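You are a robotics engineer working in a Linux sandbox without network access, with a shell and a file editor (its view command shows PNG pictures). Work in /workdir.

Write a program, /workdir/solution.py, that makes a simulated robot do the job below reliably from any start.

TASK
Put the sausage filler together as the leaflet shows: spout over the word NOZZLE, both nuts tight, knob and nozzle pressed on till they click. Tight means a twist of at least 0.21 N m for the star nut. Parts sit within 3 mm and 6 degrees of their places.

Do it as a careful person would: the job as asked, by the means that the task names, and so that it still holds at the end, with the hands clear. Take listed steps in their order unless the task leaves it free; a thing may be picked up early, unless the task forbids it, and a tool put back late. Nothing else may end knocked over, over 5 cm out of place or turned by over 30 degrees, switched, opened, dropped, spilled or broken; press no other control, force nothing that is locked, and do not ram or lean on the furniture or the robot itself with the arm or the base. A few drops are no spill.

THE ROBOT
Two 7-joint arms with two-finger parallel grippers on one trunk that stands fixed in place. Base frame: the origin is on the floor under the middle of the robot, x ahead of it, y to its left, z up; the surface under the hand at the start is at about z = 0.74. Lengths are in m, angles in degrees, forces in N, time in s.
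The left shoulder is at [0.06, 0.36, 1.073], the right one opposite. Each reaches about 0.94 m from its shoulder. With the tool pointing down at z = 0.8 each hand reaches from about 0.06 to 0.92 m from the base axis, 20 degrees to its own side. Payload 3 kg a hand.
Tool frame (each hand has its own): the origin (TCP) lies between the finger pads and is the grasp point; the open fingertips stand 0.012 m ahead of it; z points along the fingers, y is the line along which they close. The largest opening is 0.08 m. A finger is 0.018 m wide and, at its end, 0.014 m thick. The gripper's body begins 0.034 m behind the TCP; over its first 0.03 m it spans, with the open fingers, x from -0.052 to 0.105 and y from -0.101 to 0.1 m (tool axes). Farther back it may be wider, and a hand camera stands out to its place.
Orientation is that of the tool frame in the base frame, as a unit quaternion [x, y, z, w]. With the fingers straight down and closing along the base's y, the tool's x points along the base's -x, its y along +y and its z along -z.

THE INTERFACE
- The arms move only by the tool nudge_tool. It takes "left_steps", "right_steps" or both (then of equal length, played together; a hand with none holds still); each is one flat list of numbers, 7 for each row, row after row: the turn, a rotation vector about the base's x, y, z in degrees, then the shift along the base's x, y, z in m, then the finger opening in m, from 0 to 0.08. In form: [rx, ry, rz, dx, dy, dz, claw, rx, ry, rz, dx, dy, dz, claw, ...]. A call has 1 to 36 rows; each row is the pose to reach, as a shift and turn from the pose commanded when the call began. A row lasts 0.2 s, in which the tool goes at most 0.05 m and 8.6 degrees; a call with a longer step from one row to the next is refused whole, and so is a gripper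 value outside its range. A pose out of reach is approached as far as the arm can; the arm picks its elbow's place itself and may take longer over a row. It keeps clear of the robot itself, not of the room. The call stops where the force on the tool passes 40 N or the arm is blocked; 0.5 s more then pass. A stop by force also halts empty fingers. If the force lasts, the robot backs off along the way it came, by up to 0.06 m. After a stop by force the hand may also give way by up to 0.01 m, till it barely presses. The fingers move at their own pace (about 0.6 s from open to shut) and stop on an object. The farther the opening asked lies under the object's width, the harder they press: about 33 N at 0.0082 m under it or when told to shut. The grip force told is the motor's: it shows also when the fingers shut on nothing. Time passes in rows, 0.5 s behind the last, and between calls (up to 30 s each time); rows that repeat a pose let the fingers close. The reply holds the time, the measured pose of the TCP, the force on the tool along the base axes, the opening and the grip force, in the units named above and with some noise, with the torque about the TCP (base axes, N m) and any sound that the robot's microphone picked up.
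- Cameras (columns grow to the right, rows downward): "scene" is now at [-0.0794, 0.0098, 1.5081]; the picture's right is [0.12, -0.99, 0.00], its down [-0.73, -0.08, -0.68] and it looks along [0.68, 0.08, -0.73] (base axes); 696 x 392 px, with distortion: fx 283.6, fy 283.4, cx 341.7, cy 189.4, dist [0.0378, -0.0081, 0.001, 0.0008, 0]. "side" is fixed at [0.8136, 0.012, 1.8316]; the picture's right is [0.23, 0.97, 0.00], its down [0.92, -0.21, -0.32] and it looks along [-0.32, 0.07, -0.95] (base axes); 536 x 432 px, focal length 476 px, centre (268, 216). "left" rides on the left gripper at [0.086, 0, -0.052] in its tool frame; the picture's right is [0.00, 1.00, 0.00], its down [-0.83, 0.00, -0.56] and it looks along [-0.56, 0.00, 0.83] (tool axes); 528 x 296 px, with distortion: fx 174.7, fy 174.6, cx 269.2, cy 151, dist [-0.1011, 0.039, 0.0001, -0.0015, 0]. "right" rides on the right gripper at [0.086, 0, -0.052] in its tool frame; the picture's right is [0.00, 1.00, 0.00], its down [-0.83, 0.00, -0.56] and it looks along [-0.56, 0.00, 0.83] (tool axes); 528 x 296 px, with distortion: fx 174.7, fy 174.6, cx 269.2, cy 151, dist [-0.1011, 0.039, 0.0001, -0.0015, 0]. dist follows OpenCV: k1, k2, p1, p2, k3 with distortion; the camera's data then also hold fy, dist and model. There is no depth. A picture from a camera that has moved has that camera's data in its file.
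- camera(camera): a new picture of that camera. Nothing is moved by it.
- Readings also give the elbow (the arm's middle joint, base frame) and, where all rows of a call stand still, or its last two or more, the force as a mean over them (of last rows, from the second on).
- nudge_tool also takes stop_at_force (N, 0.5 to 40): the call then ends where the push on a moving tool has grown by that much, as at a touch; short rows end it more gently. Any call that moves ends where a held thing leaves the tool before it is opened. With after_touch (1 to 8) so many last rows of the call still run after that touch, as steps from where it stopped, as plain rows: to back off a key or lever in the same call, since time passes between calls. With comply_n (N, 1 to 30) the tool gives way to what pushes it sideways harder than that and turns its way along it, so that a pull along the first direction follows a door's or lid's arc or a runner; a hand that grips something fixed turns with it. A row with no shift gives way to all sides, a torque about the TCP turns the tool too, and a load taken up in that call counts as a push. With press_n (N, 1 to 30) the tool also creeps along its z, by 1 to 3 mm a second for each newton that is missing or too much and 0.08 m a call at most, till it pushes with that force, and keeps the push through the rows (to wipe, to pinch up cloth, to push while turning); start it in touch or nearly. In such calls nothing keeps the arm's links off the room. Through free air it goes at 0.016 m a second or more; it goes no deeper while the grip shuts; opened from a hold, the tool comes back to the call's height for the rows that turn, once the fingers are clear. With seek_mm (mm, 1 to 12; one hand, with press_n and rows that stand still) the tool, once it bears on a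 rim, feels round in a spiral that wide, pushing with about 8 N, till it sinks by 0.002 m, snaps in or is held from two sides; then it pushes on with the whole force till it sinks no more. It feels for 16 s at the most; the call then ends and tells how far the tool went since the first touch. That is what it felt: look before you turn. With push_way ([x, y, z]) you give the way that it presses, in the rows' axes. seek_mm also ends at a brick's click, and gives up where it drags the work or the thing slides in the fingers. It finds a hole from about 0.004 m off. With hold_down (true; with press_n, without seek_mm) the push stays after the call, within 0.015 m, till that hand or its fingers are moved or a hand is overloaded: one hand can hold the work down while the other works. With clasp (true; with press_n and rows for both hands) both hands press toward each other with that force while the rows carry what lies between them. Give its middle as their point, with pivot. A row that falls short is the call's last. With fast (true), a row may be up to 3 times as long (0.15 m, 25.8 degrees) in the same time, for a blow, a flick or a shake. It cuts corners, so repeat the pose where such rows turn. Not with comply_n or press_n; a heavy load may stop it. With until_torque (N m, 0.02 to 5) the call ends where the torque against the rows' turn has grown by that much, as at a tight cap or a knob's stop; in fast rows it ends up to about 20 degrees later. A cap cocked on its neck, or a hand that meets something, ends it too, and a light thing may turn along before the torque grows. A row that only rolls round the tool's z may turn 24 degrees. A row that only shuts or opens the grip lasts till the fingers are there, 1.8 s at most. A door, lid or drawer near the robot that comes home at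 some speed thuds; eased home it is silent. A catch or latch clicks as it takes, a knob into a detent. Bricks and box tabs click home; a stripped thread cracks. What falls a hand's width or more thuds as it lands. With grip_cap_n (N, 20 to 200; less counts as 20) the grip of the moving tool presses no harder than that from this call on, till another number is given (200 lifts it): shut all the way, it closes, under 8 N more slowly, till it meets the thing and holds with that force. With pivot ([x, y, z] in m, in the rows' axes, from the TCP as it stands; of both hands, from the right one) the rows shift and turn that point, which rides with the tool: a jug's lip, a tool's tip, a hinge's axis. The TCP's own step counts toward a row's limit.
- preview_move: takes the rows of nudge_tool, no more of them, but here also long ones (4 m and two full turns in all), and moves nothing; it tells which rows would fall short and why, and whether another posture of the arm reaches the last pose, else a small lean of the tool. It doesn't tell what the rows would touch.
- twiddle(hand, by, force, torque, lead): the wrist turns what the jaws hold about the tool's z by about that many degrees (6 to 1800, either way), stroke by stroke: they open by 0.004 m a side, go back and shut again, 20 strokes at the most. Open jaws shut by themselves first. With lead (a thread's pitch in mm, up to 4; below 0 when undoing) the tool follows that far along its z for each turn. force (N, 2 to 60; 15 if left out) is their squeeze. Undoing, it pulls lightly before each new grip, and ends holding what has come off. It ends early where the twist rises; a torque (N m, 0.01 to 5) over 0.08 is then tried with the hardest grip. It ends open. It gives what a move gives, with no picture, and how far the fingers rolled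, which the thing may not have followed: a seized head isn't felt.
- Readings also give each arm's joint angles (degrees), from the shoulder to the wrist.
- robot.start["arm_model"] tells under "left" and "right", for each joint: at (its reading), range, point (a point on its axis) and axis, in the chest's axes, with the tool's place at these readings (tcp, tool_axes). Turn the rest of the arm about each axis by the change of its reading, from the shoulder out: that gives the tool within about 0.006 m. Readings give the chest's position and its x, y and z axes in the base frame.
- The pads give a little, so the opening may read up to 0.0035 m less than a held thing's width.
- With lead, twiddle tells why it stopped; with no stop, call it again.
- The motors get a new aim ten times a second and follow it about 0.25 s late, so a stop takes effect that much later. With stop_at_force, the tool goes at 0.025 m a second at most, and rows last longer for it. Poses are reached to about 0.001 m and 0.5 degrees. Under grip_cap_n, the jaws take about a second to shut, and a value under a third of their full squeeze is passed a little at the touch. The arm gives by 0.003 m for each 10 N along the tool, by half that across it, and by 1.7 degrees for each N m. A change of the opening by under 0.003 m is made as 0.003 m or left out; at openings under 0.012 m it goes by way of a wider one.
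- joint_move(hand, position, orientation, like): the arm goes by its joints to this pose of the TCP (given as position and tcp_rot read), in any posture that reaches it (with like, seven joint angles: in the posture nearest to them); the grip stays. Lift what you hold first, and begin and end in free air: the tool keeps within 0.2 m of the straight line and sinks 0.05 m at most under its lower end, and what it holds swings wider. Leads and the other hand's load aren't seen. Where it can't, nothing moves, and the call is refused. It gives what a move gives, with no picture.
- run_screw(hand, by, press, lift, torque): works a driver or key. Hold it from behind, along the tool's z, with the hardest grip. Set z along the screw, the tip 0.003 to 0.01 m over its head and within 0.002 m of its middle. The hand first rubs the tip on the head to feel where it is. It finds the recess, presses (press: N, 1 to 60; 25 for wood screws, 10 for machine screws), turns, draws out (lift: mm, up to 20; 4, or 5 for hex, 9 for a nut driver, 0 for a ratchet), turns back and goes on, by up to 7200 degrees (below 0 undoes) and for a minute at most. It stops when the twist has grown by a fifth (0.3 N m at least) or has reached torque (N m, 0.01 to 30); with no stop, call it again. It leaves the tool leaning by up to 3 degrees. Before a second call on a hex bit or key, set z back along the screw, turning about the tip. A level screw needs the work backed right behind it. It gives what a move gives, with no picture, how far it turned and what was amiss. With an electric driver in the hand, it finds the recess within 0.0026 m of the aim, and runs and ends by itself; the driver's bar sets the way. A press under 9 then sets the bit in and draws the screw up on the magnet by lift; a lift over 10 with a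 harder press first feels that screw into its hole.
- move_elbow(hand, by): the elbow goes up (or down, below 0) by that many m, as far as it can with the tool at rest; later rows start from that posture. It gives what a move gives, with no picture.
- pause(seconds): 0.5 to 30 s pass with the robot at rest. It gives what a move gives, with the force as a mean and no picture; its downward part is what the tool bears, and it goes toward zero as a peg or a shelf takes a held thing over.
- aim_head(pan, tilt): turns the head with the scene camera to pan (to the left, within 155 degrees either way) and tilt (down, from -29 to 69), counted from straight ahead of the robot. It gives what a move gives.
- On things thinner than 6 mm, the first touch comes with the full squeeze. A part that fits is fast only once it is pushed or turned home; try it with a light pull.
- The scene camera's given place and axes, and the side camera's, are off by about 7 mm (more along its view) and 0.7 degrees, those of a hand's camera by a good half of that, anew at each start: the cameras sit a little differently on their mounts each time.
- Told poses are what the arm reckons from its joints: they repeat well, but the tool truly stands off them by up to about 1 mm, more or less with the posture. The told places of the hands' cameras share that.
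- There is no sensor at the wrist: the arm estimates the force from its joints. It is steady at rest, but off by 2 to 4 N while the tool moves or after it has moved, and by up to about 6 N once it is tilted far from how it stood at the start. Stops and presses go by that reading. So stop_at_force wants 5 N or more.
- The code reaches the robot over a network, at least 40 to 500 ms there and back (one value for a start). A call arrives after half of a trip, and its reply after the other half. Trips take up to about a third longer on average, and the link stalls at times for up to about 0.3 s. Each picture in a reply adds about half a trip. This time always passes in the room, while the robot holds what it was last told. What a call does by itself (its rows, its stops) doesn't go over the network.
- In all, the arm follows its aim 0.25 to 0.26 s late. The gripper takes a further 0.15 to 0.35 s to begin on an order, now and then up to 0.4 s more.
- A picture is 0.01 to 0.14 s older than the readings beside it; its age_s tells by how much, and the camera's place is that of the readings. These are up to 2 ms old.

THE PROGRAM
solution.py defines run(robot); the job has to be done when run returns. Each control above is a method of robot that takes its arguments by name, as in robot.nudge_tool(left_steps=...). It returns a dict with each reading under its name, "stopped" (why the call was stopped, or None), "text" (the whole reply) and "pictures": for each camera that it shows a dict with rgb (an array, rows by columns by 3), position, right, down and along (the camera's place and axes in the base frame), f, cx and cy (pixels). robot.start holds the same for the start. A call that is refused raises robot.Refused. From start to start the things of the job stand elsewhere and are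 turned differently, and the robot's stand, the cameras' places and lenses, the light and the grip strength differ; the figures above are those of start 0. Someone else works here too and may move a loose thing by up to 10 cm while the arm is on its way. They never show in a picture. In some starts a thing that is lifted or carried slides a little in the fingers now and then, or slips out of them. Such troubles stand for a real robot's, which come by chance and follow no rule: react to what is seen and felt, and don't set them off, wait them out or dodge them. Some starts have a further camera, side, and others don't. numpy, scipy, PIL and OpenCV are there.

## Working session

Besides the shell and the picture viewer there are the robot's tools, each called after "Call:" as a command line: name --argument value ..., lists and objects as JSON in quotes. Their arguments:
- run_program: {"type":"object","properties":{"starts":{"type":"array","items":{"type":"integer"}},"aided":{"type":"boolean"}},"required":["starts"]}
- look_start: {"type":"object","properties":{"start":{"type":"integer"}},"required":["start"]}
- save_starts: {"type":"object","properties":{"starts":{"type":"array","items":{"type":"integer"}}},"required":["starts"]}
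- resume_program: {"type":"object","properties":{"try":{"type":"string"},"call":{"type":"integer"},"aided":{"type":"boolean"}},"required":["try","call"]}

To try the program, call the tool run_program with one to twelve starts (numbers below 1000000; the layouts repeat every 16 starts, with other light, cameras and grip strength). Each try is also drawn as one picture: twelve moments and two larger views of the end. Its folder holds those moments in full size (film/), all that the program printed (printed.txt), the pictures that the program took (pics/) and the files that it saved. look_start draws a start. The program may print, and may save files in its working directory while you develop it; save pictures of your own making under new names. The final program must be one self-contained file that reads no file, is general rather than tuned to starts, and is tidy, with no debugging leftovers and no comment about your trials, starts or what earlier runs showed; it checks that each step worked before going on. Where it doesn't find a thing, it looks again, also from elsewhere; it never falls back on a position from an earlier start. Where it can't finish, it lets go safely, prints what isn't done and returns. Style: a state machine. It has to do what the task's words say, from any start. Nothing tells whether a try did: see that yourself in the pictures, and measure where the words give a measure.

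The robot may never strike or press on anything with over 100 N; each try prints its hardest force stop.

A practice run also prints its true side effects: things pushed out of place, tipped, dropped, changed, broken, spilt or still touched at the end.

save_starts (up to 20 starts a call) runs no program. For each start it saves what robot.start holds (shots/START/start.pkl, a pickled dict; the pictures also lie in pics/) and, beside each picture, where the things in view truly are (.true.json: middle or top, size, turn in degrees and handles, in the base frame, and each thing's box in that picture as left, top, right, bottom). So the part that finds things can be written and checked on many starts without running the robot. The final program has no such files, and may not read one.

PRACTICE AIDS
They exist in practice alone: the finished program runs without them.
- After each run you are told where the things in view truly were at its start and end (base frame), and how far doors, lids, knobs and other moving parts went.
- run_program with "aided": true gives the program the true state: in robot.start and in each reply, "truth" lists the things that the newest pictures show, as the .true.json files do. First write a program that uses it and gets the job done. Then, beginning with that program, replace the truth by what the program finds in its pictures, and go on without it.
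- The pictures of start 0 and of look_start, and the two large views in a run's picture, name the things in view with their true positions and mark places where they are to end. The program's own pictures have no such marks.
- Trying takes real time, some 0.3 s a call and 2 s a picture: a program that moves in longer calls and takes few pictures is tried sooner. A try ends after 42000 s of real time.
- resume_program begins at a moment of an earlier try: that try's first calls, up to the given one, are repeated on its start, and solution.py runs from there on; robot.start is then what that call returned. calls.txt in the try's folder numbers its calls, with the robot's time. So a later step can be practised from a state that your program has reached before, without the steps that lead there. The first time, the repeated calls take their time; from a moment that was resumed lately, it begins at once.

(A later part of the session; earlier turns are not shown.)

```bash
cd /workdir; ls
```

```text
base.py
build.sh
cal0.py
dev.py
devlog.py
ed.py
exp
lg.sh
mont.py
pics
pm.py
rb.py
runs
see.py
shots
sm.py
solution.py
src
start0
t1.py
t10.py
t11.py
t12.py
t13.py
t14.py
t15.py
t16.py
t17.py
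t18.py
t19.py
t2.py
t20.py
t21.py
t22.py
t23.py
t24.py
t25.py
t26.py
t27.py
t28.py
t3.py
t30.py
t31.py
t32.py
t33.py
t34.py
t35.py
t36.py
t37.py
t38.py
t39.py
t3b.py
t4.py
t40.py
t41.py
t42.py
t43.py
t44.py
t45.py
t46.py
t47.py
t48.py
t49.py
t5.py
t50.py
t51.py
t52.py
t53.py
t54.py
t55.py
t56.py
t57.py
t58.py
t59.py
t6.py
t7.py
t8.py
t9.py
tmp
up.py
```

```bash
cd /workdir && cat src/45_plan.py
```

```text
# ---------------------------------------------------------------- steps and grips

# A part's seat on its base. Along its way in, counted back from the seat: where it is clear of everything,
# where it enters and where the hand lets go; and the push (N) that seats it.
Step = namedtuple("Step", "name kind base seat clear mouth short push")
STEPS = [
    Step("outlet head", "head", "stand", at_mm(0, 0, 16), 12 * MM, 4 * MM, 0, 8),
    Step("sealing ring", "ring", "head", at_mm(0, 0, 33.5), 14 * MM, 14 * MM, 12.5 * MM, 0),
    Step("barrel", "barrel", "head", at_mm(0, 0, 38.5), 9 * MM, 9 * MM, 0, 14),
    Step("plunger", "plunger", "barrel", at_mm(0, 0, 0), 105 * MM, 105 * MM, 0, 28),
    Step("cross bar", "bar", "stand", at_mm(0, 0, 159.5), 62 * MM, 29 * MM, 0, 0),
    Step("guide bush", "bush", "plunger", at_mm(0, 0, 107), 60 * MM, 60 * MM, 0, 22),
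    Step("right star nut", "nut", "stand", at_mm(0, -ROD_Y, 171.5), 17 * MM, 17 * MM, 7.3 * MM, 0),
    Step("left star nut", "nut", "stand", at_mm(0, ROD_Y, 171.5), 17 * MM, 17 * MM, 7.3 * MM, 0),
    Step("knob", "knob", "plunger", at_mm(0, 0, 154.3), 13 * MM, 13 * MM, 0, 28),
    Step("nozzle", "nozzle", "head", at_mm(-40, 0, 18.5, turn(EY, -90)), 16 * MM, 16 * MM, 0, 28),
]

# In mm: the height on the part's axis that the pads take, how far the TCP stays behind it,
# how far it lies aside along the closing line, and the part's width there.
Grip = namedtuple("Grip", "height back aside width")
GRIPS = {"head": Grip(43, 5, 32.5, 5), "ring": Grip(5, 9.5, 26.5, 7), "barrel": Grip(95, 3, 0, 60),
         "plunger": Grip(158, 2, 0, 10), "bar": Grip(8, 7, 0, 36), "bush": Grip(18, 9, 0, 28),
         "nut": Grip(15, 8, 0, 31), "knob": Grip(20.5, 2, 0, 43), "nozzle": Grip(19.5, 4, 0, 26)}
RIGHTING_GRIPS = {"head": [Grip(40, 0, 0, 69)], "plunger": [Grip(42, 0, 0, 10)], "bush": [Grip(15, 0, 0, 28)],
                  "nozzle": [GRIPS["nozzle"], Grip(44, 0, 0, 19), Grip(58, 0, 0, 16)]}
HEAD_BY_FOOT = Grip(15, 0, 0, 56)
# In mm: the height on the part at which the fingertips can press it home, and their opening for that.
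BEARINGS = {"head": (47, 52), "ring": (5, 25), "barrel": (105, 44), "plunger": (167, 0), "bar": (12, 0),
            "bush": (20, 14), "nut": (22, 0), "knob": (30, 0), "nozzle": (85, 0)}
# In mm: the bar is held this far from its middle, where the plunger's rod comes through.
BAR_OFF_CENTRE = 35.0
# How much wider than a part the fingers open round it.
PLAY = 19 * MM
# How far over its goal, or beside it, a hand halts to look.
HOVER = BESIDE = 0.06
# How high a part is carried where nothing is in its way.
LOW = 0.025
# The room round a hand that is enough for a safe grasp.
AMPLE = 4 * MM
RUN_UP, LONGEST_SHOVE = 7 * MM, 0.05
# Where a fingertip can bear on the lying nozzle's cone: the height and the radius there.
CONE = 30 * MM, 11 * MM
# Nearer to the robot than this, a hand has little room to lean.
CRAMPED_X = 0.42
NEVER = math.inf

Grasp = namedtuple("Grasp", "pose width cost")
Plan = namedtuple("Plan", "cost arm grasp direct room")
Shove = namedtuple("Shove", "cost arm tool opening shift")


def grasp_of(grip, spin, lean=0.0, along=0.0):
    """A grasp, with the tool's pose in the part's frame."""
    tool = spun(np.eye(4), spin) @ at_mm(along, grip.aside, grip.height, attitude(0, lean)) @ at_mm(0, 0, -grip.back)
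    return Grasp(tool, grip.width * MM, 0.0)


def all_round(kind, grip, step=15):
    """The grip, on either side for a wall, with the spins from which the part can be taken."""
    spins = (90, -90) if kind == "bar" else range(-90, 270, 36 if kind == "nut" else step)
    return itertools.product(dict.fromkeys([grip, grip._replace(aside=-grip.aside)]), spins)


def fitting_grasps(part):
    """The grasps with which the part can go straight into its seat."""
    grip = GRIPS[part.kind]
    if part.kind == "nozzle":
        return [grasp_of(grip, heading(part.pose[2, :3]), lean) for lean in (62, 65, 68)] if part.tilt > 60 else []
    if part.tilt > 25:
        return []
    if part.kind == "bar":
        return [grasp_of(grip, spin, lean, BAR_OFF_CENTRE)._replace(cost=lean / 5)
                for spin in (90, -90) for lean in (0, 10)]
    leans = (0, 15, -15) if part.kind == "plunger" else (0,)
    return [grasp_of(*way, lean) for lean in leans for way in all_round(part.kind, grip)]


def plumb_grasps(part):
    """Grasps with the hand about upright for a part that leans on something; the pads will turn it square."""
    grasps, grip = [], GRIPS[part.kind]
    for way, lean in itertools.product(all_round(part.kind, grip, 5), (0, 5, -5)):
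        grasp = grasp_of(*way)
        pads = apply(grasp.pose, EZ * grip.back * MM)
        tool = turned(grasp.pose, swing(-EZ, -part.pose[2, :3]), pads)
        grasps.append(Grasp(turned(tool, turn(tool[:3, 1], lean), pads), grasp.width, 1 + abs(tool[2, 1]) * 10))
    return grasps


def upright_grasps(part):
    """Grasps from above for moving a part that stands upright."""
    grip, grasps = GRIPS[part.kind], []
    if part.kind == "nozzle":
        grip = grip._replace(height=78, width=14)
    if part.kind in ("nut", "knob"):
        shallow = grip._replace(back=grip.back + 3.5)
        grasps += [grasp_of(*way)._replace(cost=3) for way in all_round(part.kind, shallow)]
    if part.kind == "bar":
        variants = [(0, -25), (0, 0), (0, 25)]
    else:
        variants = [(0, 0)] if grip.aside else [(0, 0), (20, 0), (-20, 0)]
    return grasps + [grasp_of(*way, *variant) for way in all_round(part.kind, grip) for variant in variants]


def inverted_grasps(part):
    """Grasps for a part that stands on its head."""
    grips = RIGHTING_GRIPS.get(part.kind, [GRIPS[part.kind]])
    spins = range(-90, 270, 36 if part.kind == "nut" else 10)
    if part.kind == "head":
        grips, spins = [HEAD_BY_FOOT], (0, 180)
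    leans = (0, 15, -15, 20, -20, 25, -25, 35, -35)
    return [grasp_of(grip._replace(back=back), spin, 180 + lean)._replace(cost=back / 2)
            for grip, back, spin, lean in itertools.product(grips, (7, 10, 13), spins, leans)]


def lying_grasps(part):
    """Grasps across a part that lies on its side."""
    grasps, up = [], part.pose[2, :3]
    grips, leans = RIGHTING_GRIPS.get(part.kind, [GRIPS[part.kind]]), (-15, 0, 15, 25, 31, 38, 45, 52)
    for grip, back, spin, lean in itertools.product(grips, (-2, 2, 5, 8), (0, 180), leans):
        grasp = grasp_of(grip._replace(back=back), heading(up) + spin, lean - part.tilt if spin else part.tilt - lean)
        for skew in (0, -20, 20, -35, 35, -45, 45) if part.kind == "nozzle" and lean < 20 else (0,):
            grasps.append(Grasp(turned(grasp.pose, turn(up, skew), EZ * grip.height * MM),
                                grasp.width + abs(skew) * 0.4 * MM, back / 6 + abs(skew) / 10 + (grip.width < 20)))
    return grasps


def relay_grasps(part):
    """The grasps with which the part can be stood up or laid down elsewhere."""
    if part.tilt > 160:
        return inverted_grasps(part)
    grasps = plumb_grasps(part) if 3 < part.tilt < 50 else []
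    return grasps + (upright_grasps(part) if part.tilt < 25 else lying_grasps(part))


def held_by(grasp):
    """The part's pose in the tool's frame once the pads have turned it square to them."""
    held = inverse(grasp.pose)
    return turned(held, swing(held[:3, 2], held[:3, 2] * (1, 0, 1)), np.zeros(3))


def aligned(kind, seat, held, rotation):
    """The tool's pose that has the held part at its seat, as near to the rotation as the part's symmetry allows."""
    m = seat[:3, :3].T @ rotation @ held[:3, :3]
    spin = math.degrees(math.atan2(m[1, 0] - m[0, 1], m[0, 0] + m[1, 1]))
    if kind in ("head", "bar"):
        spin -= wrap(spin, PERIOD[kind])
    return spun(seat, spin) @ inverse(held)


def load_box(part, held):
    return held @ pose(part.shape.middle), (part.shape.high - part.shape.low) / 2


def ridge(heights):
    """The heights of a string drawn taut over these."""
    corners = []
    for k, height in enumerate(heights):
        while len(corners) > 1:
            before, last = corners[-2:]
            if heights[last] >= np.interp(last, (before, k), (heights[before], height)):
                break
            corners.pop()
        corners.append(k)
    return np.interp(range(len(heights)), corners, [heights[k] for k in corners])


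def terraces(heights):
    """The heights of a way over these that rises as late and sinks as early as it can."""
    return np.minimum(np.maximum.accumulate(heights), np.maximum.accumulate(heights[::-1])[::-1])


class Planner:
    """Chooses arms, grips and ways for handling one part, clear of everything else in the scene."""

    def __init__(self, scene, arms, part=None, busy=()):
        self.scene, self.arms, self.part = scene, arms, part
        rests = [thing for thing in scene.fixtures if part and thing.kind == f"{part.kind} rests" and not part.held
                 and part.tilt < 3 and flat(thing.middle - part.middle) < 0.01]
        arms_at_work = [wires(arm.boxes(arm.pose, arm.opening)) for arm in busy]
        self.cloud = np.vstack([scene.cloud(part, *rests), *arms_at_work])
        self.known = {}

    def room(self, boxes):
        """How far the boxes stay from the things, and from the board and the table."""
        edges = wires(boxes)
        near = np.all((self.cloud > edges.min(0) - 0.05) & (self.cloud < edges.max(0) + 0.05), 1)
        return min(gap(self.cloud[near], boxes), gap(edges, self.scene.walls)), gap(edges, self.scene.floors)

    def strain(self, arm, tool, opening, lift=HOVER):
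        """The cost of coming down to this pose: low with room and reach to spare, NEVER without."""
        key = (arm.side, opening, lift, (np.round(tool, 4) + 0.0).tobytes())
            self.known[key] = NEVER
            slack = min(arm.slack(tool), arm.slack(raised(tool, lift)),
                        arm.slack(raised(tool, self.scene.rods_cleared + 0.02 - tool[2, 3])) + 5 * MM)
            if slack > 0:
                room, floor = self.room(arm.boxes(tool, opening))
                if min(room, floor) > 0.5 * MM:
                    room = min(room, self.room(arm.boxes(raised(tool, 0.03), opening))[0])
                if min(room, floor) > 0.5 * MM:
                    self.known[key] = (20 * MM / min(room + 2 * MM, 20 * MM) + 3 * MM / min(floor + MM, 4 * MM)
                                       + max(0.04 - slack, 0) / 0.015 + arm.awkwardness(tool))

    def pick_cost(self, arm, grasp):
        if gap(self.part.shape.cloud, placed(grasp.pose, HAND_BOXES)) < 2 * MM:
            return NEVER
        tool = self.part.pose @ grasp.pose
        failures = sum(1 if turn_between(tool, tried) < 20 else 0.3 for hand, tried in self.part.failed if hand is arm)
        return (grasp.cost + angle(tool[:3, 2], -EZ) / 15 + 3 * failures
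                + self.strain(arm, tool, min(grasp.width + PLAY, OPEN)))

    def seating(self, arm, step, held):
        """The cost and the tool's pose for bringing the part, held like this, into its seat."""
        if step.kind == "nut" and angle(held[:3, 2], -EZ) > 5:
            return NEVER, None
        seat = self.scene.seat(step)
        seat = shifted(seat, seat[:3, 2] * step.short)
        yaws = [0] if step.kind == "nozzle" else range(0, 360, 15)
        tools = [aligned(step.kind, seat, held, self.scene.stand.pose[:3, :3] @ attitude(yaw)) for yaw in yaws]
        opening = GRIPS[step.kind].width * MM + PLAY * 0.6
        lift = max(step.clear - step.short + 0.02, self.scene.rods_cleared - seat[2, 3])
        if step.kind == "nozzle":
            lift = HOVER
        return min(((self.strain(arm, tool, opening, lift), tool) for tool in tools), key=lambda found: found[0])

    def spots(self):
        """Places on the board with free room round them, the best first. The nozzle may have to change hands there."""
        points = apply(self.scene.board, lattice((0.12, 0.02), (0.36, 0.02), (0, 1)))
        room = cKDTree(self.scene.cloud(self.part)[:, :2]).query(points[:, :2])[0]
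        needed, per_metre = (min, 0.03) if self.part.kind == "nozzle" else (max, 0.08)
        reach = [needed(arm.slack(pose(point + EZ * 0.1, DOWN)) for arm in self.arms) for point in points]
        worth = (np.minimum(room, 0.08) + np.minimum(self.scene.within_board(points), 0.06)
                 + np.clip(reach, -0.02, 0.03) - per_metre * np.linalg.norm(points - self.part.middle, axis=1)
                 - 0.3 * np.maximum(CRAMPED_X - points[:, 0], 0))
        chosen = []
        for k in np.argsort(-worth):
            if room[k] > self.part.shape.high[0] + 0.015 and all(flat(points[k] - other) > 0.08 for other in chosen):
                chosen.append(points[k])
        return chosen[:4]

    def put_down(self, arm, held, width, spots):
        """The cost and the tool's pose for setting the held part on the board.

        It is stood upright if it can be, else laid down toward the robot, else left on its head.
        """
        part, best, axis = self.part, (NEVER, None), DOWN @ held[:3, 2]
        tilts = [(0, 0), (float(np.clip(part.tilt, 60, 95)), 12)]
        if part.tilt > 160:
            tilts.append((180, 25))
        for tilt, extra in [(95, 0)] if part.kind == "nozzle" else tilts:
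            wanted = turn(EZ, heading(axis)) @ turn(EY, tilt) @ EZ
            full = angle(axis, wanted)
            leans = sorted({min(full, most) for most in (62, 52, 45, 38, 31, 25)}, reverse=True)
            for lean, (rank, spot), yaw in itertools.product(leans, enumerate(spots), range(0, 360, 30)):
                if full - lean > (0.1 if part.shape.high[2] > 0.1 else 16):
                    continue
                rotation = turn(EZ, yaw) @ (turn(np.cross(axis, wanted), lean) @ DOWN if lean > 0.1 else DOWN)
                askew = angle(rotation @ held[:3, 2], -EX) if tilt else 0
                cost = extra + (full - lean) / 4 + lean / 20 + rank / 2 + askew / 15
                if cost + 1.7 < best[0]:
                    points = apply(pose(rotation=rotation) @ held, part.shape.cloud)
                    tool = pose(spot - np.r_[(points.min(0) + points.max(0))[:2] / 2, points[:, 2].min()], rotation)
                    if self.room([load_box(part, tool @ held)])[0] > 8 * MM:
                        cost += self.strain(arm, tool, min(width + PLAY, OPEN))
                        best = min(best, (cost, tool), key=lambda found: found[0])
        return best

    def untipped(self, arm, tool, held):
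        """A pose that has the held part low over its new place, still lying as it was taken up; or None."""
        if self.part.tilt - angle((tool @ held)[:3, 2], EZ) <= 30:
            return None
        yaw = wrap(heading(tool[:3, 1]) - heading(arm.pose[:3, 1]))
        for share in (1, 0.5, 0):
            before = pose(tool[:3, 3], turn(EZ, yaw * share) @ arm.pose[:3, :3])
            lowest = apply(before @ held, self.part.shape.cloud)[:, 2].min()
            before = raised(before, self.scene.board_top + LOW - lowest)
            boxes = arm.boxes(before, arm.opening) + [load_box(self.part, before @ held)]
            if min(*self.room(boxes), arm.slack(before)) > 0.01:
                return before
        return None

    def plan(self, step, direct):
        """The cheapest way to take the part up, either to fit it or to set it down better; or None."""
        best, onward = None, {}
        spots = [] if direct else self.spots()
        grasps = fitting_grasps(self.part) if direct else relay_grasps(self.part)
        picks = [(self.pick_cost(arm, grasp), arm, grasp) for arm in self.arms for grasp in grasps]
        for cost, arm, grasp in sorted(picks, key=lambda pick: pick[0]):
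            if cost + 2 >= (best.cost if best else NEVER):
                break
            held = held_by(grasp)
            key = (arm.side, *np.round(held[:3, 2:] if self.part.kind in WAIST else held, 4).flat, grasp.width)
            if key not in onward:
                landing = self.seating(arm, step, held) if direct else self.put_down(arm, held, grasp.width, spots)
                onward[key] = landing[0]
            if cost + onward[key] < (best.cost if best else NEVER):
                room = self.room(arm.boxes(self.part.pose @ grasp.pose, min(grasp.width + PLAY, OPEN)))[0]
                best = Plan(cost + onward[key], arm, grasp, direct, room)
        return best

    def pushers(self):
        """Ways to push the lying nozzle along: the shut fingers behind an end, or one open finger on its cone."""
        part, ways = self.part, []
        floor, axis = apply(part.pose, part.shape.cloud)[:, 2].min(), heading(part.pose[:3, 2])
        for side, skew, lean in itertools.product((90, -90), range(-20, 21, 10), range(-30, 31, 5)):
            cost = abs(skew) / 12 + abs(lean) / 10
            rotation, along = attitude(axis + side + skew, lean), level(axis + skew)
            for end, sign in ((0, 1), (part.shape.high[2], -1)):
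                low_end = np.r_[apply(part.pose, EZ * end)[:2], floor + (3.5 + abs(lean) / 7) * MM]
                tips = low_end - sign * along * (0.015 + RUN_UP)
                ways.append((cost, pose(tips, rotation) @ pose(-EZ * FINGERTIP), 0.0, sign * level(axis)))
            for opening, roll in itertools.product((0.045, OPEN), (0, 10)):
                centre = apply(part.pose, EZ * CONE[0])
                tool = pose(centre - along * opening / 2, rotation) @ pose(-EZ * (FINGERTIP + CONE[1]))
                tool = turned(tool, turn(np.cross(along, EZ), roll), centre)
                ways.append((cost + 3 + roll / 10, tool, opening, -level(axis)))
        return [Shove(cost + self.strain(arm, tool, opening), arm, tool, opening, way)
                for arm in self.arms for cost, tool, opening, way in ways]

    def shove(self):
        """The cheapest push that takes the nozzle from a tight place toward one where it can be gripped, or None."""
        part, best = self.part, Shove(NEVER, None, None, None, None)
        body, things = apply(part.pose, part.shape.cloud), cKDTree(self.cloud)
        grasps = [grasp_of(GRIPS[part.kind], heading(part.pose[2, :3]) + spin, sign * (part.tilt - lean))
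                  for spin, sign in ((0, 1), (180, -1)) for lean in (0, 38)]

        def free(shift):
            points = body + shift
            return min(gap(points, self.scene.walls), things.query(points)[0].min(),
                       gap(points + EZ * 6 * MM, self.scene.floors))

        least = min(free(np.zeros(3)), 3 * MM) - 2 * MM
        pushes = sorted(self.pushers(), key=lambda push: push.cost)[:100]
        for push, aside in itertools.product(pushes, range(-30, 31, 5)):
            way = turn(EZ, aside) @ push.shift
            for length in np.arange(0.02, 0.3, 0.02):
                cost = push.cost + abs(aside) / 6 + length / 0.04
                if (cost >= best.cost or free(way * length) < least
                        or self.strain(push.arm, shifted(push.tool, way * length), push.opening) == NEVER):
                    break
                moved = shifted(part.pose, way * (length - 0.015))
                if any(self.strain(arm, moved @ grasp.pose, grasp.width + PLAY) < 6
                       for arm in self.arms for grasp in grasps):
                    best = push._replace(cost=cost, shift=way * (min(length, LONGEST_SHOVE) + RUN_UP))
        return best if best.arm else None

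    def bearing(self, step):
        """The arm, its pose and its opening for pressing the part home with the fingertips."""
        height, opening = BEARINGS[step.kind]
        place = self.part.pose
        if step.kind == "nozzle":
            before_tip = apply(place, EZ * (height + 9) * MM)
            tools = [pose(before_tip, attitude(heading(place[:3, 2]) + yaw)) for yaw in (0, 180)]
        else:
            aside = BAR_OFF_CENTRE * (step.kind == "bar")
            leans = (0, 10, -10) if step.kind == "knob" else (0,)
            tools = [place @ at_mm(0, side * aside, height, attitude(yaw, lean)) @ pose(-EZ * FINGERTIP)
                     for side in (1, -1) if side * aside * place[2, 1] > -1
                     for yaw in range(0, 360, 15) for lean in leans]
        ways = [(self.strain(arm, tool, opening * MM) + angle(tool[:3, 2], -EZ) / 2, arm, tool)
                for arm in self.arms for tool in tools]
        cost, arm, tool = min(ways, key=lambda way: way[0])
        return (arm, tool, opening * MM) if cost < NEVER else None

    def viewpoints(self, points, others, count):
        """An arm and up to so many poses from which it sees the points past the others, from different sides."""
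        found, chosen, centre = [], [], points.mean(0)
        lowest = self.scene.unknown_top() + FINGERTIP + 0.015
        for arm, distance, tilt, yaw in itertools.product(self.arms, (0.2, 0.26, 0.33), (5, 30), range(0, 360, 30)):
            tool = looking_at(centre, attitude(yaw, tilt), distance)
            if arm.slack(tool) > 0.015 and tool[2, 3] > lowest:
                share = in_sight(points, apply(tool, CAMERA[:3, 3]), others).mean()
                if share > 0.1:
                    found.append((distance * 20 + arm.awkwardness(tool) - 5 * share, arm, tool))
        for _, arm, tool in sorted(found, key=lambda view: view[0]):
            ray = apply(tool, CAMERA[:3, 3]) - centre
            if len(chosen) < count and all(hand is arm and angle(ray, other) > 25 for hand, _, other in chosen):
                if min(self.room(arm.boxes(tool, OPEN))) > 0.03 and self.route(arm, tool):
                    chosen.append((arm, tool, ray))
        return [(arm, tool) for arm, tool, _ in chosen]

    def lookout(self, arm, over, held):
        """The lowest lane by which the loaded hand can come to over the seat: its start, and where to look."""
        def free(tool):
            boxes = arm.boxes(tool, arm.opening) + placed(tool, [load_box(self.part, held)])
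            return arm.slack(tool) > 5 * MM and self.room(boxes)[0] > 8 * MM

        highest = max(self.scene.rods_cleared - (over @ held)[2, 3], 0)
        axes = [unit(axis * (1, 1, 0)) for axis in (over[:3, 1], self.scene.stand.pose[:3, 0])]
        ways = [sign * axis for axis in axes if abs(axis @ over[:3, 1]) > 0.6 for sign in (1, -1)]
        ways.sort(key=lambda way: way @ (over[:3, 3] - arm.position))
        for rise in [*np.arange(0, highest, 0.015), highest]:
            above = raised(over, rise)
            for length, way in itertools.product((2, 1) if rise < highest else (1,), ways):
                start = shifted(above, way * length * BESIDE)
                if all(map(free, [start, *arm.line(start, above, 0.016)])):
                    return start, shifted(above, way * BESIDE)
        return above, above

    def route(self, arm, goal, load=()):
        """Waypoints to the goal, or None. A load goes round a tall thing rather than over it, if the board has room."""
        start, straight = arm.pose, self.route_by(arm, [goal], load)

        def climb(tools):
            length = sum(flat((a - b)[:3, 3]) for a, b in zip([start, *tools], tools))
            return max(tool[2, 3] for tool in tools) + 0.15 * length

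        if not (load and straight) or max(tool[2, 3] for tool in straight) < max(start[2, 3], goal[2, 3]) + 0.02:
            return straight
        routes, line = [straight], arm.line(start, goal, 0.01, 4)
        sideways = unit(np.cross(EZ, goal[:3, 3] - start[:3, 3]))
        for shares, bow in itertools.product(((0.5,), (0.15, 0.85)), (-0.14, -0.07, 0.07, 0.14)):
            bends = [shifted(line[int(share * len(line))], sideways * bow) for share in shares]
            if all(self.scene.within_board((bend @ load[0][0])[:3, 3]) > 0.03 for bend in bends):
                routes.append(self.route_by(arm, [*bends, goal], load))
        return min(filter(None, routes), key=climb)

    def route_by(self, arm, bends, load):
        """Waypoints over the bends to the last of them: up, across as low as there is room, and down; or None."""
        start, goal = arm.pose, bends[-1]
        stops, turning = [start], {0}
        for bend in bends:
            stops += arm.line(stops[-1], bend, 0.03, 12)
            turning.add(len(stops) - 1)
        low, least = min(start[2, 3], goal[2, 3]), min(arm.slack(start), 0) - 6 * MM
        if flat(goal[:3, 3] - start[:3, 3]) > 0.06:
            sag = max([FINGERTIP, *(start[2, 3] - wires(placed(start, load))[:, 2] if load else [])])
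            low = (self.scene.unknown_top() if load else self.scene.loose_top()) + sag + 0.015

        def height_for(stop):
            best = (6 * MM, None)
            for height in np.arange(low, 1.25, 0.015):
                tool = raised(stop, height - stop[2, 3])
                if arm.slack(tool) > least:
                    room = min(self.room(arm.boxes(tool, max(arm.claw, arm.opening)) + placed(tool, load)))
                    best = max(best, (room, height), key=lambda found: found[0])
                    if room > 0.02:
                        break
            return best[1]

        needs = [height_for(stop) for stop in stops]
        if None in needs:
            return None
        needs = [max(needs[max(k - 1, 0):k + 2]) for k in range(len(needs))]
        needs[0], needs[-1] = max(needs[0], start[2, 3]), max(needs[-1], goal[2, 3])
        heights = terraces(needs) if load else ridge(needs)
        tools = [raised(stop, height - stop[2, 3]) for stop, height in zip(stops, heights)]
        turning.update(np.flatnonzero(np.abs(np.diff(heights, 2)) > 0.01 * MM) + 1)
        return [*(tools[k] for k in sorted(turning)), goal] if min(map(arm.slack, tools)) > least - 6 * MM else None
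```

```bash
cd /workdir && sed -n 1,400p src/60_job.py
```

```text
# ---------------------------------------------------------------- the job

# How near to its seat a part counts as home.
HOME = 2 * MM
# The rods' pitch in mm, and the way from where a nut takes their thread down to the bar.
PITCH, THREAD = 1.25, 7.6 * MM
# The TCP's height over a nut's foot, and the opening that lets the nut's lobes pass.
NUT_GRIP, NUT_OPENING = 23 * MM, 47 * MM
# A tightening stroke, and the twist (N m) at which it ends: well over what counts as tight.
STROKE, MOST_TWIST = 108.0, 0.7
PINCH_OPENING = 0.05
# The pushes (N) that hold the filler down and that let a fingertip drag the nozzle.
BRACE, DRAG = 29.0, 8.0
# How often one step may be planned anew or be set back.
MOST_ROUNDS, MOST_SETBACKS = 30, 12
# Parts that can be lifted out of their seats without taking another along.
LOOSE_FITS = ("head", "ring", "barrel", "bar")


class State(Enum):
    SURVEY = auto()
    PLAN = auto()
    SEARCH = auto()
    SHOVE = auto()
    PICK = auto()
    SET_DOWN = auto()
    AIM = auto()
    INSERT = auto()
    CHECK = auto()
    PINCH = auto()
    PRESS = auto()
    SCREW = auto()
    RECOVER = auto()
    REVIEW = auto()
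    GIVE_UP = auto()
    END = auto()


class Job(Worker):
    """The state machine. Each state is the method of its name and returns the next state."""

    def __init__(self, robot):
        super().__init__(robot)
        self.done = 0
        self.counts = Counter()
        self.trouble = None
        # The part at hand, the plan for taking it or for shoving it, and the arm that holds the filler down.
        self.part = self.choice = self.shove_plan = self.helper = None
        # For fitting: the tool's attitude, where the seat's part stands, and whether the part has reached the seat.
        self.rotation = self.base_on_stand = None
        self.offered = False
        # The clicks heard before this step, the way left to the seat by touch, and a nut's by the count of its turns.
        self.clicks, self.felt, self.thread = 0, NEVER, THREAD

    def run(self):
        state = State.SURVEY
        while state is not State.END:
            try:
                state = getattr(self, state.name.lower())()
            except Exception as trouble:
                print(f"Setback at the {self.step.name}: {trouble}.")
                state, self.trouble = State.RECOVER, trouble

    @property
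    def step(self):
        return STEPS[min(self.done, len(STEPS) - 1)]

    def tally(self, *what):
        """Counts one more of these within the present step, and tells how many there have been."""
        self.counts[(self.done, *what)] += 1
        return self.counts[(self.done, *what)]

    # ------------------------------------------------------------ finding and choosing

    def survey(self):
        """Looks over the whole place and finds the stand and the parts."""
        groups = self.sweep(self.glimpse_stand())
        self.scene = self.take_stock(groups, self.calibrate(groups))
        return State.PLAN

    def plan(self):
        """Chooses what to do next for the present step."""
        if self.done == len(STEPS):
            return State.REVIEW
        if self.tally("rounds") > MOST_ROUNDS:
            return State.GIVE_UP
        if self.hand.wound:
            self.park(self.hand)
        scene, self.offered = self.scene, False
        parts = self.parts_in_order()
        if scene.stand.sure and parts[0].pose is not None and self.on_its_way(parts[0].pose):
            self.part, self.offered = parts[0], True
            return State.CHECK
        for thing in [scene.stand, *parts]:
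            if not thing.sure and (thing in (scene.stand, parts[0]) or self.tally("doubts", id(thing)) <= 4):
                self.part = thing
                return State.SEARCH
        state = self.prepare(parts) if self.done == 0 else None
        if state:
            return state
        self.part, self.choice = parts[0], self.best_plan(scene, self.step, parts[0])
        if self.choice:
            return State.PICK
        return self.make_room(self.step, parts[0]) or self.clear_away(parts[0]) or self.look_again(parts[0])

    def prepare(self, parts):
        """The state that moves a part now which would be hard to take once the filler has grown, or None."""
        for k, part in list(enumerate(parts))[1:]:
            if part.sure and self.counts[0, "settled", k] < 2:
                self.tally("settled", k)
                later = self.best_plan(self.scene.after(STEPS[:k], parts[:k]), STEPS[k], part)
                state = None if later and later.room >= AMPLE else self.make_room(STEPS[k], part, later)
                if state:
                    return state
                self.tally("settled", k)
        return None

    def parts_in_order(self):
        """The loose parts, one for each step that is still to come."""
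        def rank(thing):
            """Of two like parts, one that is on its way in comes first, else the one on the right."""
            return NEVER if thing.pose is None else thing.pose[1, 3] - self.on_its_way(thing.pose)

        left, parts = sorted(self.scene.loose, key=rank), []
        for step in STEPS[self.done:]:
            parts.append(next(thing for thing in left if thing.kind == step.kind and thing not in parts))
        return parts

    def best_plan(self, scene, step, part):
        """Straight into the seat where there is room for that, else by way of a better place on the board."""
        planner = Planner(scene, self.arms, part)
        direct = planner.plan(step, True)
        if direct and direct.cost < 20 and (direct.room >= AMPLE or self.counts[self.done, "moved", id(part)] >= 2):
            return direct
        return max(filter(None, (direct, planner.plan(step, False))), default=None,
                   key=lambda plan: (min(plan.room, AMPLE), -plan.cost + 8 * plan.direct))

    def make_room(self, step, part, later=None):
        """The state that brings an awkward part to a better place now, or None."""
        planner = Planner(self.scene, self.arms, part)
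        self.part, self.choice = part, planner.plan(step, False)
        room = self.choice.room if self.choice else 0.0
        if part.kind == "nozzle" and room < AMPLE and self.tally("shoves") <= 8:
            self.shove_plan = planner.shove()
            if self.shove_plan:
                return State.SHOVE
        return State.PICK if room > (later.room + MM if later else 0) else None

    def clear_away(self, part):
        """The state that moves the part's nearest neighbour out of the way, or None."""
        near = [thing for thing in self.scene.loose
                if thing is not part and thing.sure and flat(thing.middle - part.middle) < 0.14]
        for thing in sorted(near, key=lambda thing: flat(thing.middle - part.middle)):
            self.part, self.choice = thing, Planner(self.scene, self.arms, thing).plan(None, False)
            if self.choice:
                return State.PICK
        return None

    def look_again(self, part):
        """For a part that seems to offer no hold: it may lie a little otherwise than was thought."""
        self.part, part.sure = part, False
        return State.SEARCH if self.tally("no hold") <= 3 else State.GIVE_UP

    def search(self):
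        """Looks for the part where it was, then all over the place; takes the best find if none is clear."""
        part, scene, finds = self.part, self.scene, []
        if part is scene.stand:
            return State.PLAN if self.refind_stand() or self.tally("lost stand") < 3 else State.GIVE_UP
        for widely in (False, True, True):
            if widely:
                self.look_everywhere(part, [place for _, place in finds[1:] if place is not None])
            finds.append((self.look_closely(part), part.pose))
            if finds[-1][0] > 1.5 * SEEN:
                break
        score, part.pose = max(finds, key=lambda found: found[0])
        part.sure = score > SEEN
        if not part.sure:
            part.pose = scene.stand.pose
            scene.drop(part)
        return State.PLAN if part.sure or self.tally("lost", id(part)) < 3 else State.GIVE_UP

    # ------------------------------------------------------------ handling loose parts

    def come_over(self, arm, grasp, opening):
        """Brings the hand to just over its pose on the part, looking on the way; False if things have changed."""
        part, views = self.part, []
        for height in (None, HOVER, 0.025):
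            tool = part.pose @ grasp
            if height is None:
                self.travel(arm, raised(tool, max(self.scene.loose_top() + 0.03 - tool[2, 3], 0.1)), opening)
            else:
                self.go(arm, raised(tool, height), step=0.02)
            views.append(arm.look())
            if height is None:
                doubts = sum(not thing.sure for thing in self.scene.loose)
                self.notice_changes(views[0], part)
                if sum(not thing.sure for thing in self.scene.loose) > doubts and self.tally("changes") <= 2:
                    return False
                askew = part.kind == "head" and abs(spout_turn(part.pose, views, self.scene.others(part))) > 20
                if askew and self.tally("turned") <= 2:
                    part.sure = False
                    return False
            wary = self.counts[self.done, "eluded", id(part)] < 3
            if not self.follow(part, views[-2:], 0.15 if height == 0.025 else 0.28, wary):
                self.tally("eluded", id(part))
                return False
        self.counts[self.done, "eluded", id(part)] = 0
        return True

    def shove(self):
        """Pushes the lying part along: by an end with the shut fingers, or bearing on it with an open one."""
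        _, arm, tool, opening, shift = self.shove_plan
        part = self.part
        behind = inverse(part.pose) @ tool
        if not self.come_over(arm, behind, opening):
            return State.PLAN
        tool, part.sure = part.pose @ behind, False
        self.edge_to(arm, raised(tool, 0.02))
        touched = self.feel(arm, raised(tool, -5 * MM if opening else 0), step=2.5 * MM)
        if arm.position[2] < tool[2, 3] + 3 * MM:
            start = arm.pose
            if opening:
                rows = [start] * 6 + arm.path([shifted(start, shift)], 3 * MM)
                arm.play(rows, press_n=DRAG, push_way=[0.0, 0.0, -1.0])
            else:
                self.feel(arm, raised(shifted(start, shift), touched * MM), 6, 4 * MM)
            part.pose = shifted(part.pose, (arm.position - start[:3, 3] - unit(shift) * RUN_UP) * (1, 1, 0))
            self.go(arm, shifted(arm.pose, EZ * 6 * MM if opening else -unit(shift) * 4 * MM), step=3 * MM)
        self.go(arm, raised(arm.pose, HOVER), step=0.015)
        self.counts[self.done, "settled", len(STEPS) - 1] = 0
        return State.SEARCH

    def pick(self):
        """Takes the part up as chosen, and sees that it has come along."""
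        arm, grasp, part = self.choice.arm, self.choice.grasp, self.part
        part.failed.append((arm, part.pose @ grasp.pose))
        if not self.come_over(arm, grasp.pose, min(grasp.width + PLAY, OPEN)):
            part.failed.pop()
            return State.PLAN
        tool = part.pose @ grasp.pose
        self.edge_to(arm, raised(tool, 0.025))
        touched = self.feel(arm, tool, step=2.5 * MM)
        if touched and arm.position[2] > tool[2, 3] + 2 * MM:
            touched = self.feel(arm, tool)
        if touched:
            if arm.position[2] > tool[2, 3] + 2 * MM:
                raise Setback(f"the fingers met something on their way to the {part.kind}")
            self.go(arm, raised(arm.pose, MM))
        arm.grip(0.0)
        if arm.opening > grasp.width + 6 * MM:
            arm.grip(0.0)
        if not (0.75 if part.kind in WAIST else 0.4) * grasp.width < arm.opening < grasp.width + 6 * MM:
            raise Setback(f"the fingers didn't shut on the {part.kind}")
        self.load = load = Load(arm, part, held_by(grasp._replace(pose=inverse(part.pose) @ arm.pose)))
        stuck = self.feel(arm, raised(arm.pose, LOW), 11, 5 * MM)
        if stuck or self.see_load(arm.look()) < SEEN:
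            self.land(load.source)
            raise Setback(f"the {part.kind} doesn't come up")
        return State.AIM if self.choice.direct else State.SET_DOWN

    def set_down(self):
        """Sets the held part on a free place, else back where it was, else on whatever is under it."""
        load, arm = self.load, self.load.arm
        planner = Planner(self.scene, self.arms, load.part)
        spots = planner.spots()
        self.tally("moved", id(load.part))
        load.landings += 1
        tool = planner.put_down(arm, load.held, load.width, spots)[1] if load.landings == 1 else None
        if tool is not None:
            for waypoint in (planner.untipped(arm, tool, load.held), raised(tool, LOW)):
                if waypoint is not None:
                    self.travel(arm, waypoint)
            for last in (False, True):
                self.see_load(arm.look())
                better = planner.put_down(arm, load.held, load.width, spots)[1]
                if better is not None and turn_between(better, tool) < 20 and flat((better - tool)[:3, 3]) < 0.03:
                    tool = better
                if not last:
                    self.go(arm, raised(tool, 0.015), step=0.015)
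            if not self.choice.direct:
                del load.part.failed[-1:]
        elif load.landings <= 2:
            tool = load.source
            self.travel(arm, raised(tool, 0.03))
        else:
            tool = raised(arm.pose, self.scene.table_top - arm.position[2])
        self.land(tool)
        return State.PLAN

    def land(self, tool):
        """Lowers the held part till it bears on something, about at this pose of the hand, and lets it go."""
        arm, part = self.load.arm, self.load.part
        self.feel(arm, raised(tool, -8 * MM), 6, 2 * MM)
        self.go(arm, raised(arm.pose, 0.7 * MM))
        part.sure, part.tumbled = False, True
        self.let_go()

    # ------------------------------------------------------------ fitting

    def tool_for(self, out):
        """The tool's pose that has the held part this far out of its seat."""
        seat = self.scene.seat(self.step)
        return aligned(self.step.kind, shifted(seat, seat[:3, 2] * out), self.load.held, self.rotation)

    def way_left(self, place):
        """How far a part at this place still has to go in."""
        return (inverse(self.scene.seat(self.step)) @ place)[2, 3]

    def on_its_way(self, place):
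        """Whether a part at this place sits in its seat or squarely on the way into it."""
        step, off = self.step, inverse(self.scene.seat(self.step)) @ place
        # Only the plunger's rod shows, and a piston this near to the barrel's axis can only be inside.
        aside, under = (0.035, 0.025) if step.kind == "plunger" else (6 * MM, 6 * MM)
        return bool(flat(off[:3, 3]) < aside and -under < off[2, 3] < step.clear + 2 * MM
                    and angle(off[:3, 2], EZ) < (14 if step.kind in ("bar", "plunger") else 10)
                    and (step.kind != "head" or abs(heading(off[:3, 0])) < 12))

    def see_seat(self, views):
        """Refines the held part from the newest view, and its seat from all the views since the stand last moved."""
        scene = self.scene
        self.see_load(views[-1])
        before, base = scene.stand.pose, scene.base(self.step)
        base.pose = before @ self.base_on_stand
        shown = self.track_stand(views[-1:], False)
        if len(views) == 1 and not shown:
            raise Setback("the stand isn't where it was")
        if shown and flat(scene.stand.pose[:3, 3] - before[:3, 3]) > 4 * MM:
            del views[:-1]
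        self.track_stand(views, False)
        scene.stand.sure = True
        if base is not scene.stand:
            base.pose = fit(base.shape, base.pose, views, leeway([0.3 * MM, 0.3 * MM, 0.05 * MM], [0.05, 0.05, 0.7]),
                            scene.others(base), (2, 1.5, 1.2))

    def aim(self):
        """Carries the part to just short of its seat, looking at both first from beside and then on the way down."""
        step, load, arm = self.step, self.load, self.load.arm
        planner = Planner(self.scene, self.arms, load.part)
        tool = planner.seating(arm, step, load.held)[1]
        if tool is None or self.tally("aims") % 4 == 0:
            return State.SET_DOWN
        self.rotation = tool[:3, :3]
        self.base_on_stand = inverse(self.scene.stand.pose) @ self.scene.base(step).pose
        over = self.tool_for(step.clear + 0.015)
        lane, watch = [raised(over, 0.05)] * 2 if step.kind == "nozzle" else planner.lookout(arm, over, load.held)
        if not self.helper:
            self.travel(arm, lane)
        if not arm.at(watch, 0.02) and step.kind != "nozzle":
            self.go(arm, watch, step=0.012)
        views = [arm.look()]
        self.see_seat(views)
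        if step.kind == "nozzle":
            self.brace()
            self.edge_to(arm, watch)
            views.append(arm.look())
            self.see_seat(views)
        else:
            above = raised(self.tool_for(step.clear + 0.015), watch[2, 3] - over[2, 3])
            self.go(arm, above, step=5 * MM, stop_at_force=10)
        for out in (step.clear + 0.01, step.clear + 4 * MM):
            self.edge_to(arm, self.tool_for(out))
            views.append(arm.look())
            self.see_seat(views)
        return State.INSERT

    def brace(self):
        """Has the free hand hold the filler down by its knob, or else by a nut, so that it doesn't slide off."""
        busy = self.hand
        for step, part in reversed(list(zip(STEPS, self.scene.fitted[1:]))):
            if self.helper or step.kind not in ("knob", "nut"):
                break
            bearing = Planner(self.scene, [self.other(busy)], part, [busy]).bearing(step)
            if bearing:
                self.helper, tool, opening = bearing
                self.travel(self.helper, raised(tool, 0.02), opening, [busy])
                self.feel(self.helper, raised(tool, -5 * MM))
                self.helper.push(BRACE, -EZ, hold_down=True)

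    def unbrace(self):
        if self.helper:
            helper, self.helper = self.helper, None
            helper.relax(-EZ)
            self.go(helper, raised(helper.pose, 0.04), step=0.015)
            self.park(helper, [self.other(helper)])

    def insert(self):
        """Puts the held part into its seat, pushes it home if it needs that, and lets it go."""
        step, load, arm = self.step, self.load, self.load.arm
        way = -self.scene.seat(step)[:3, 2]
        self.edge_to(arm, self.tool_for(step.clear + 3 * MM))
        if step.clear > step.mouth:
            self.feel(arm, self.tool_for(step.mouth + 3 * MM), step=3 * MM)
        self.offered, self.felt, self.thread = True, NEVER, THREAD
        load.part.failed = []
        if not (self.hop_in(way) if step.kind == "plunger" else self.seek_in(way)):
            self.go(arm, shifted(arm.pose, -way * (step.clear + 0.015 - self.way_left(load.pose))), step=5 * MM)
            self.offered = False
            return State.AIM
        if step.push:
            self.push_home(arm, step.push, way, self.way_left(load.pose))
```

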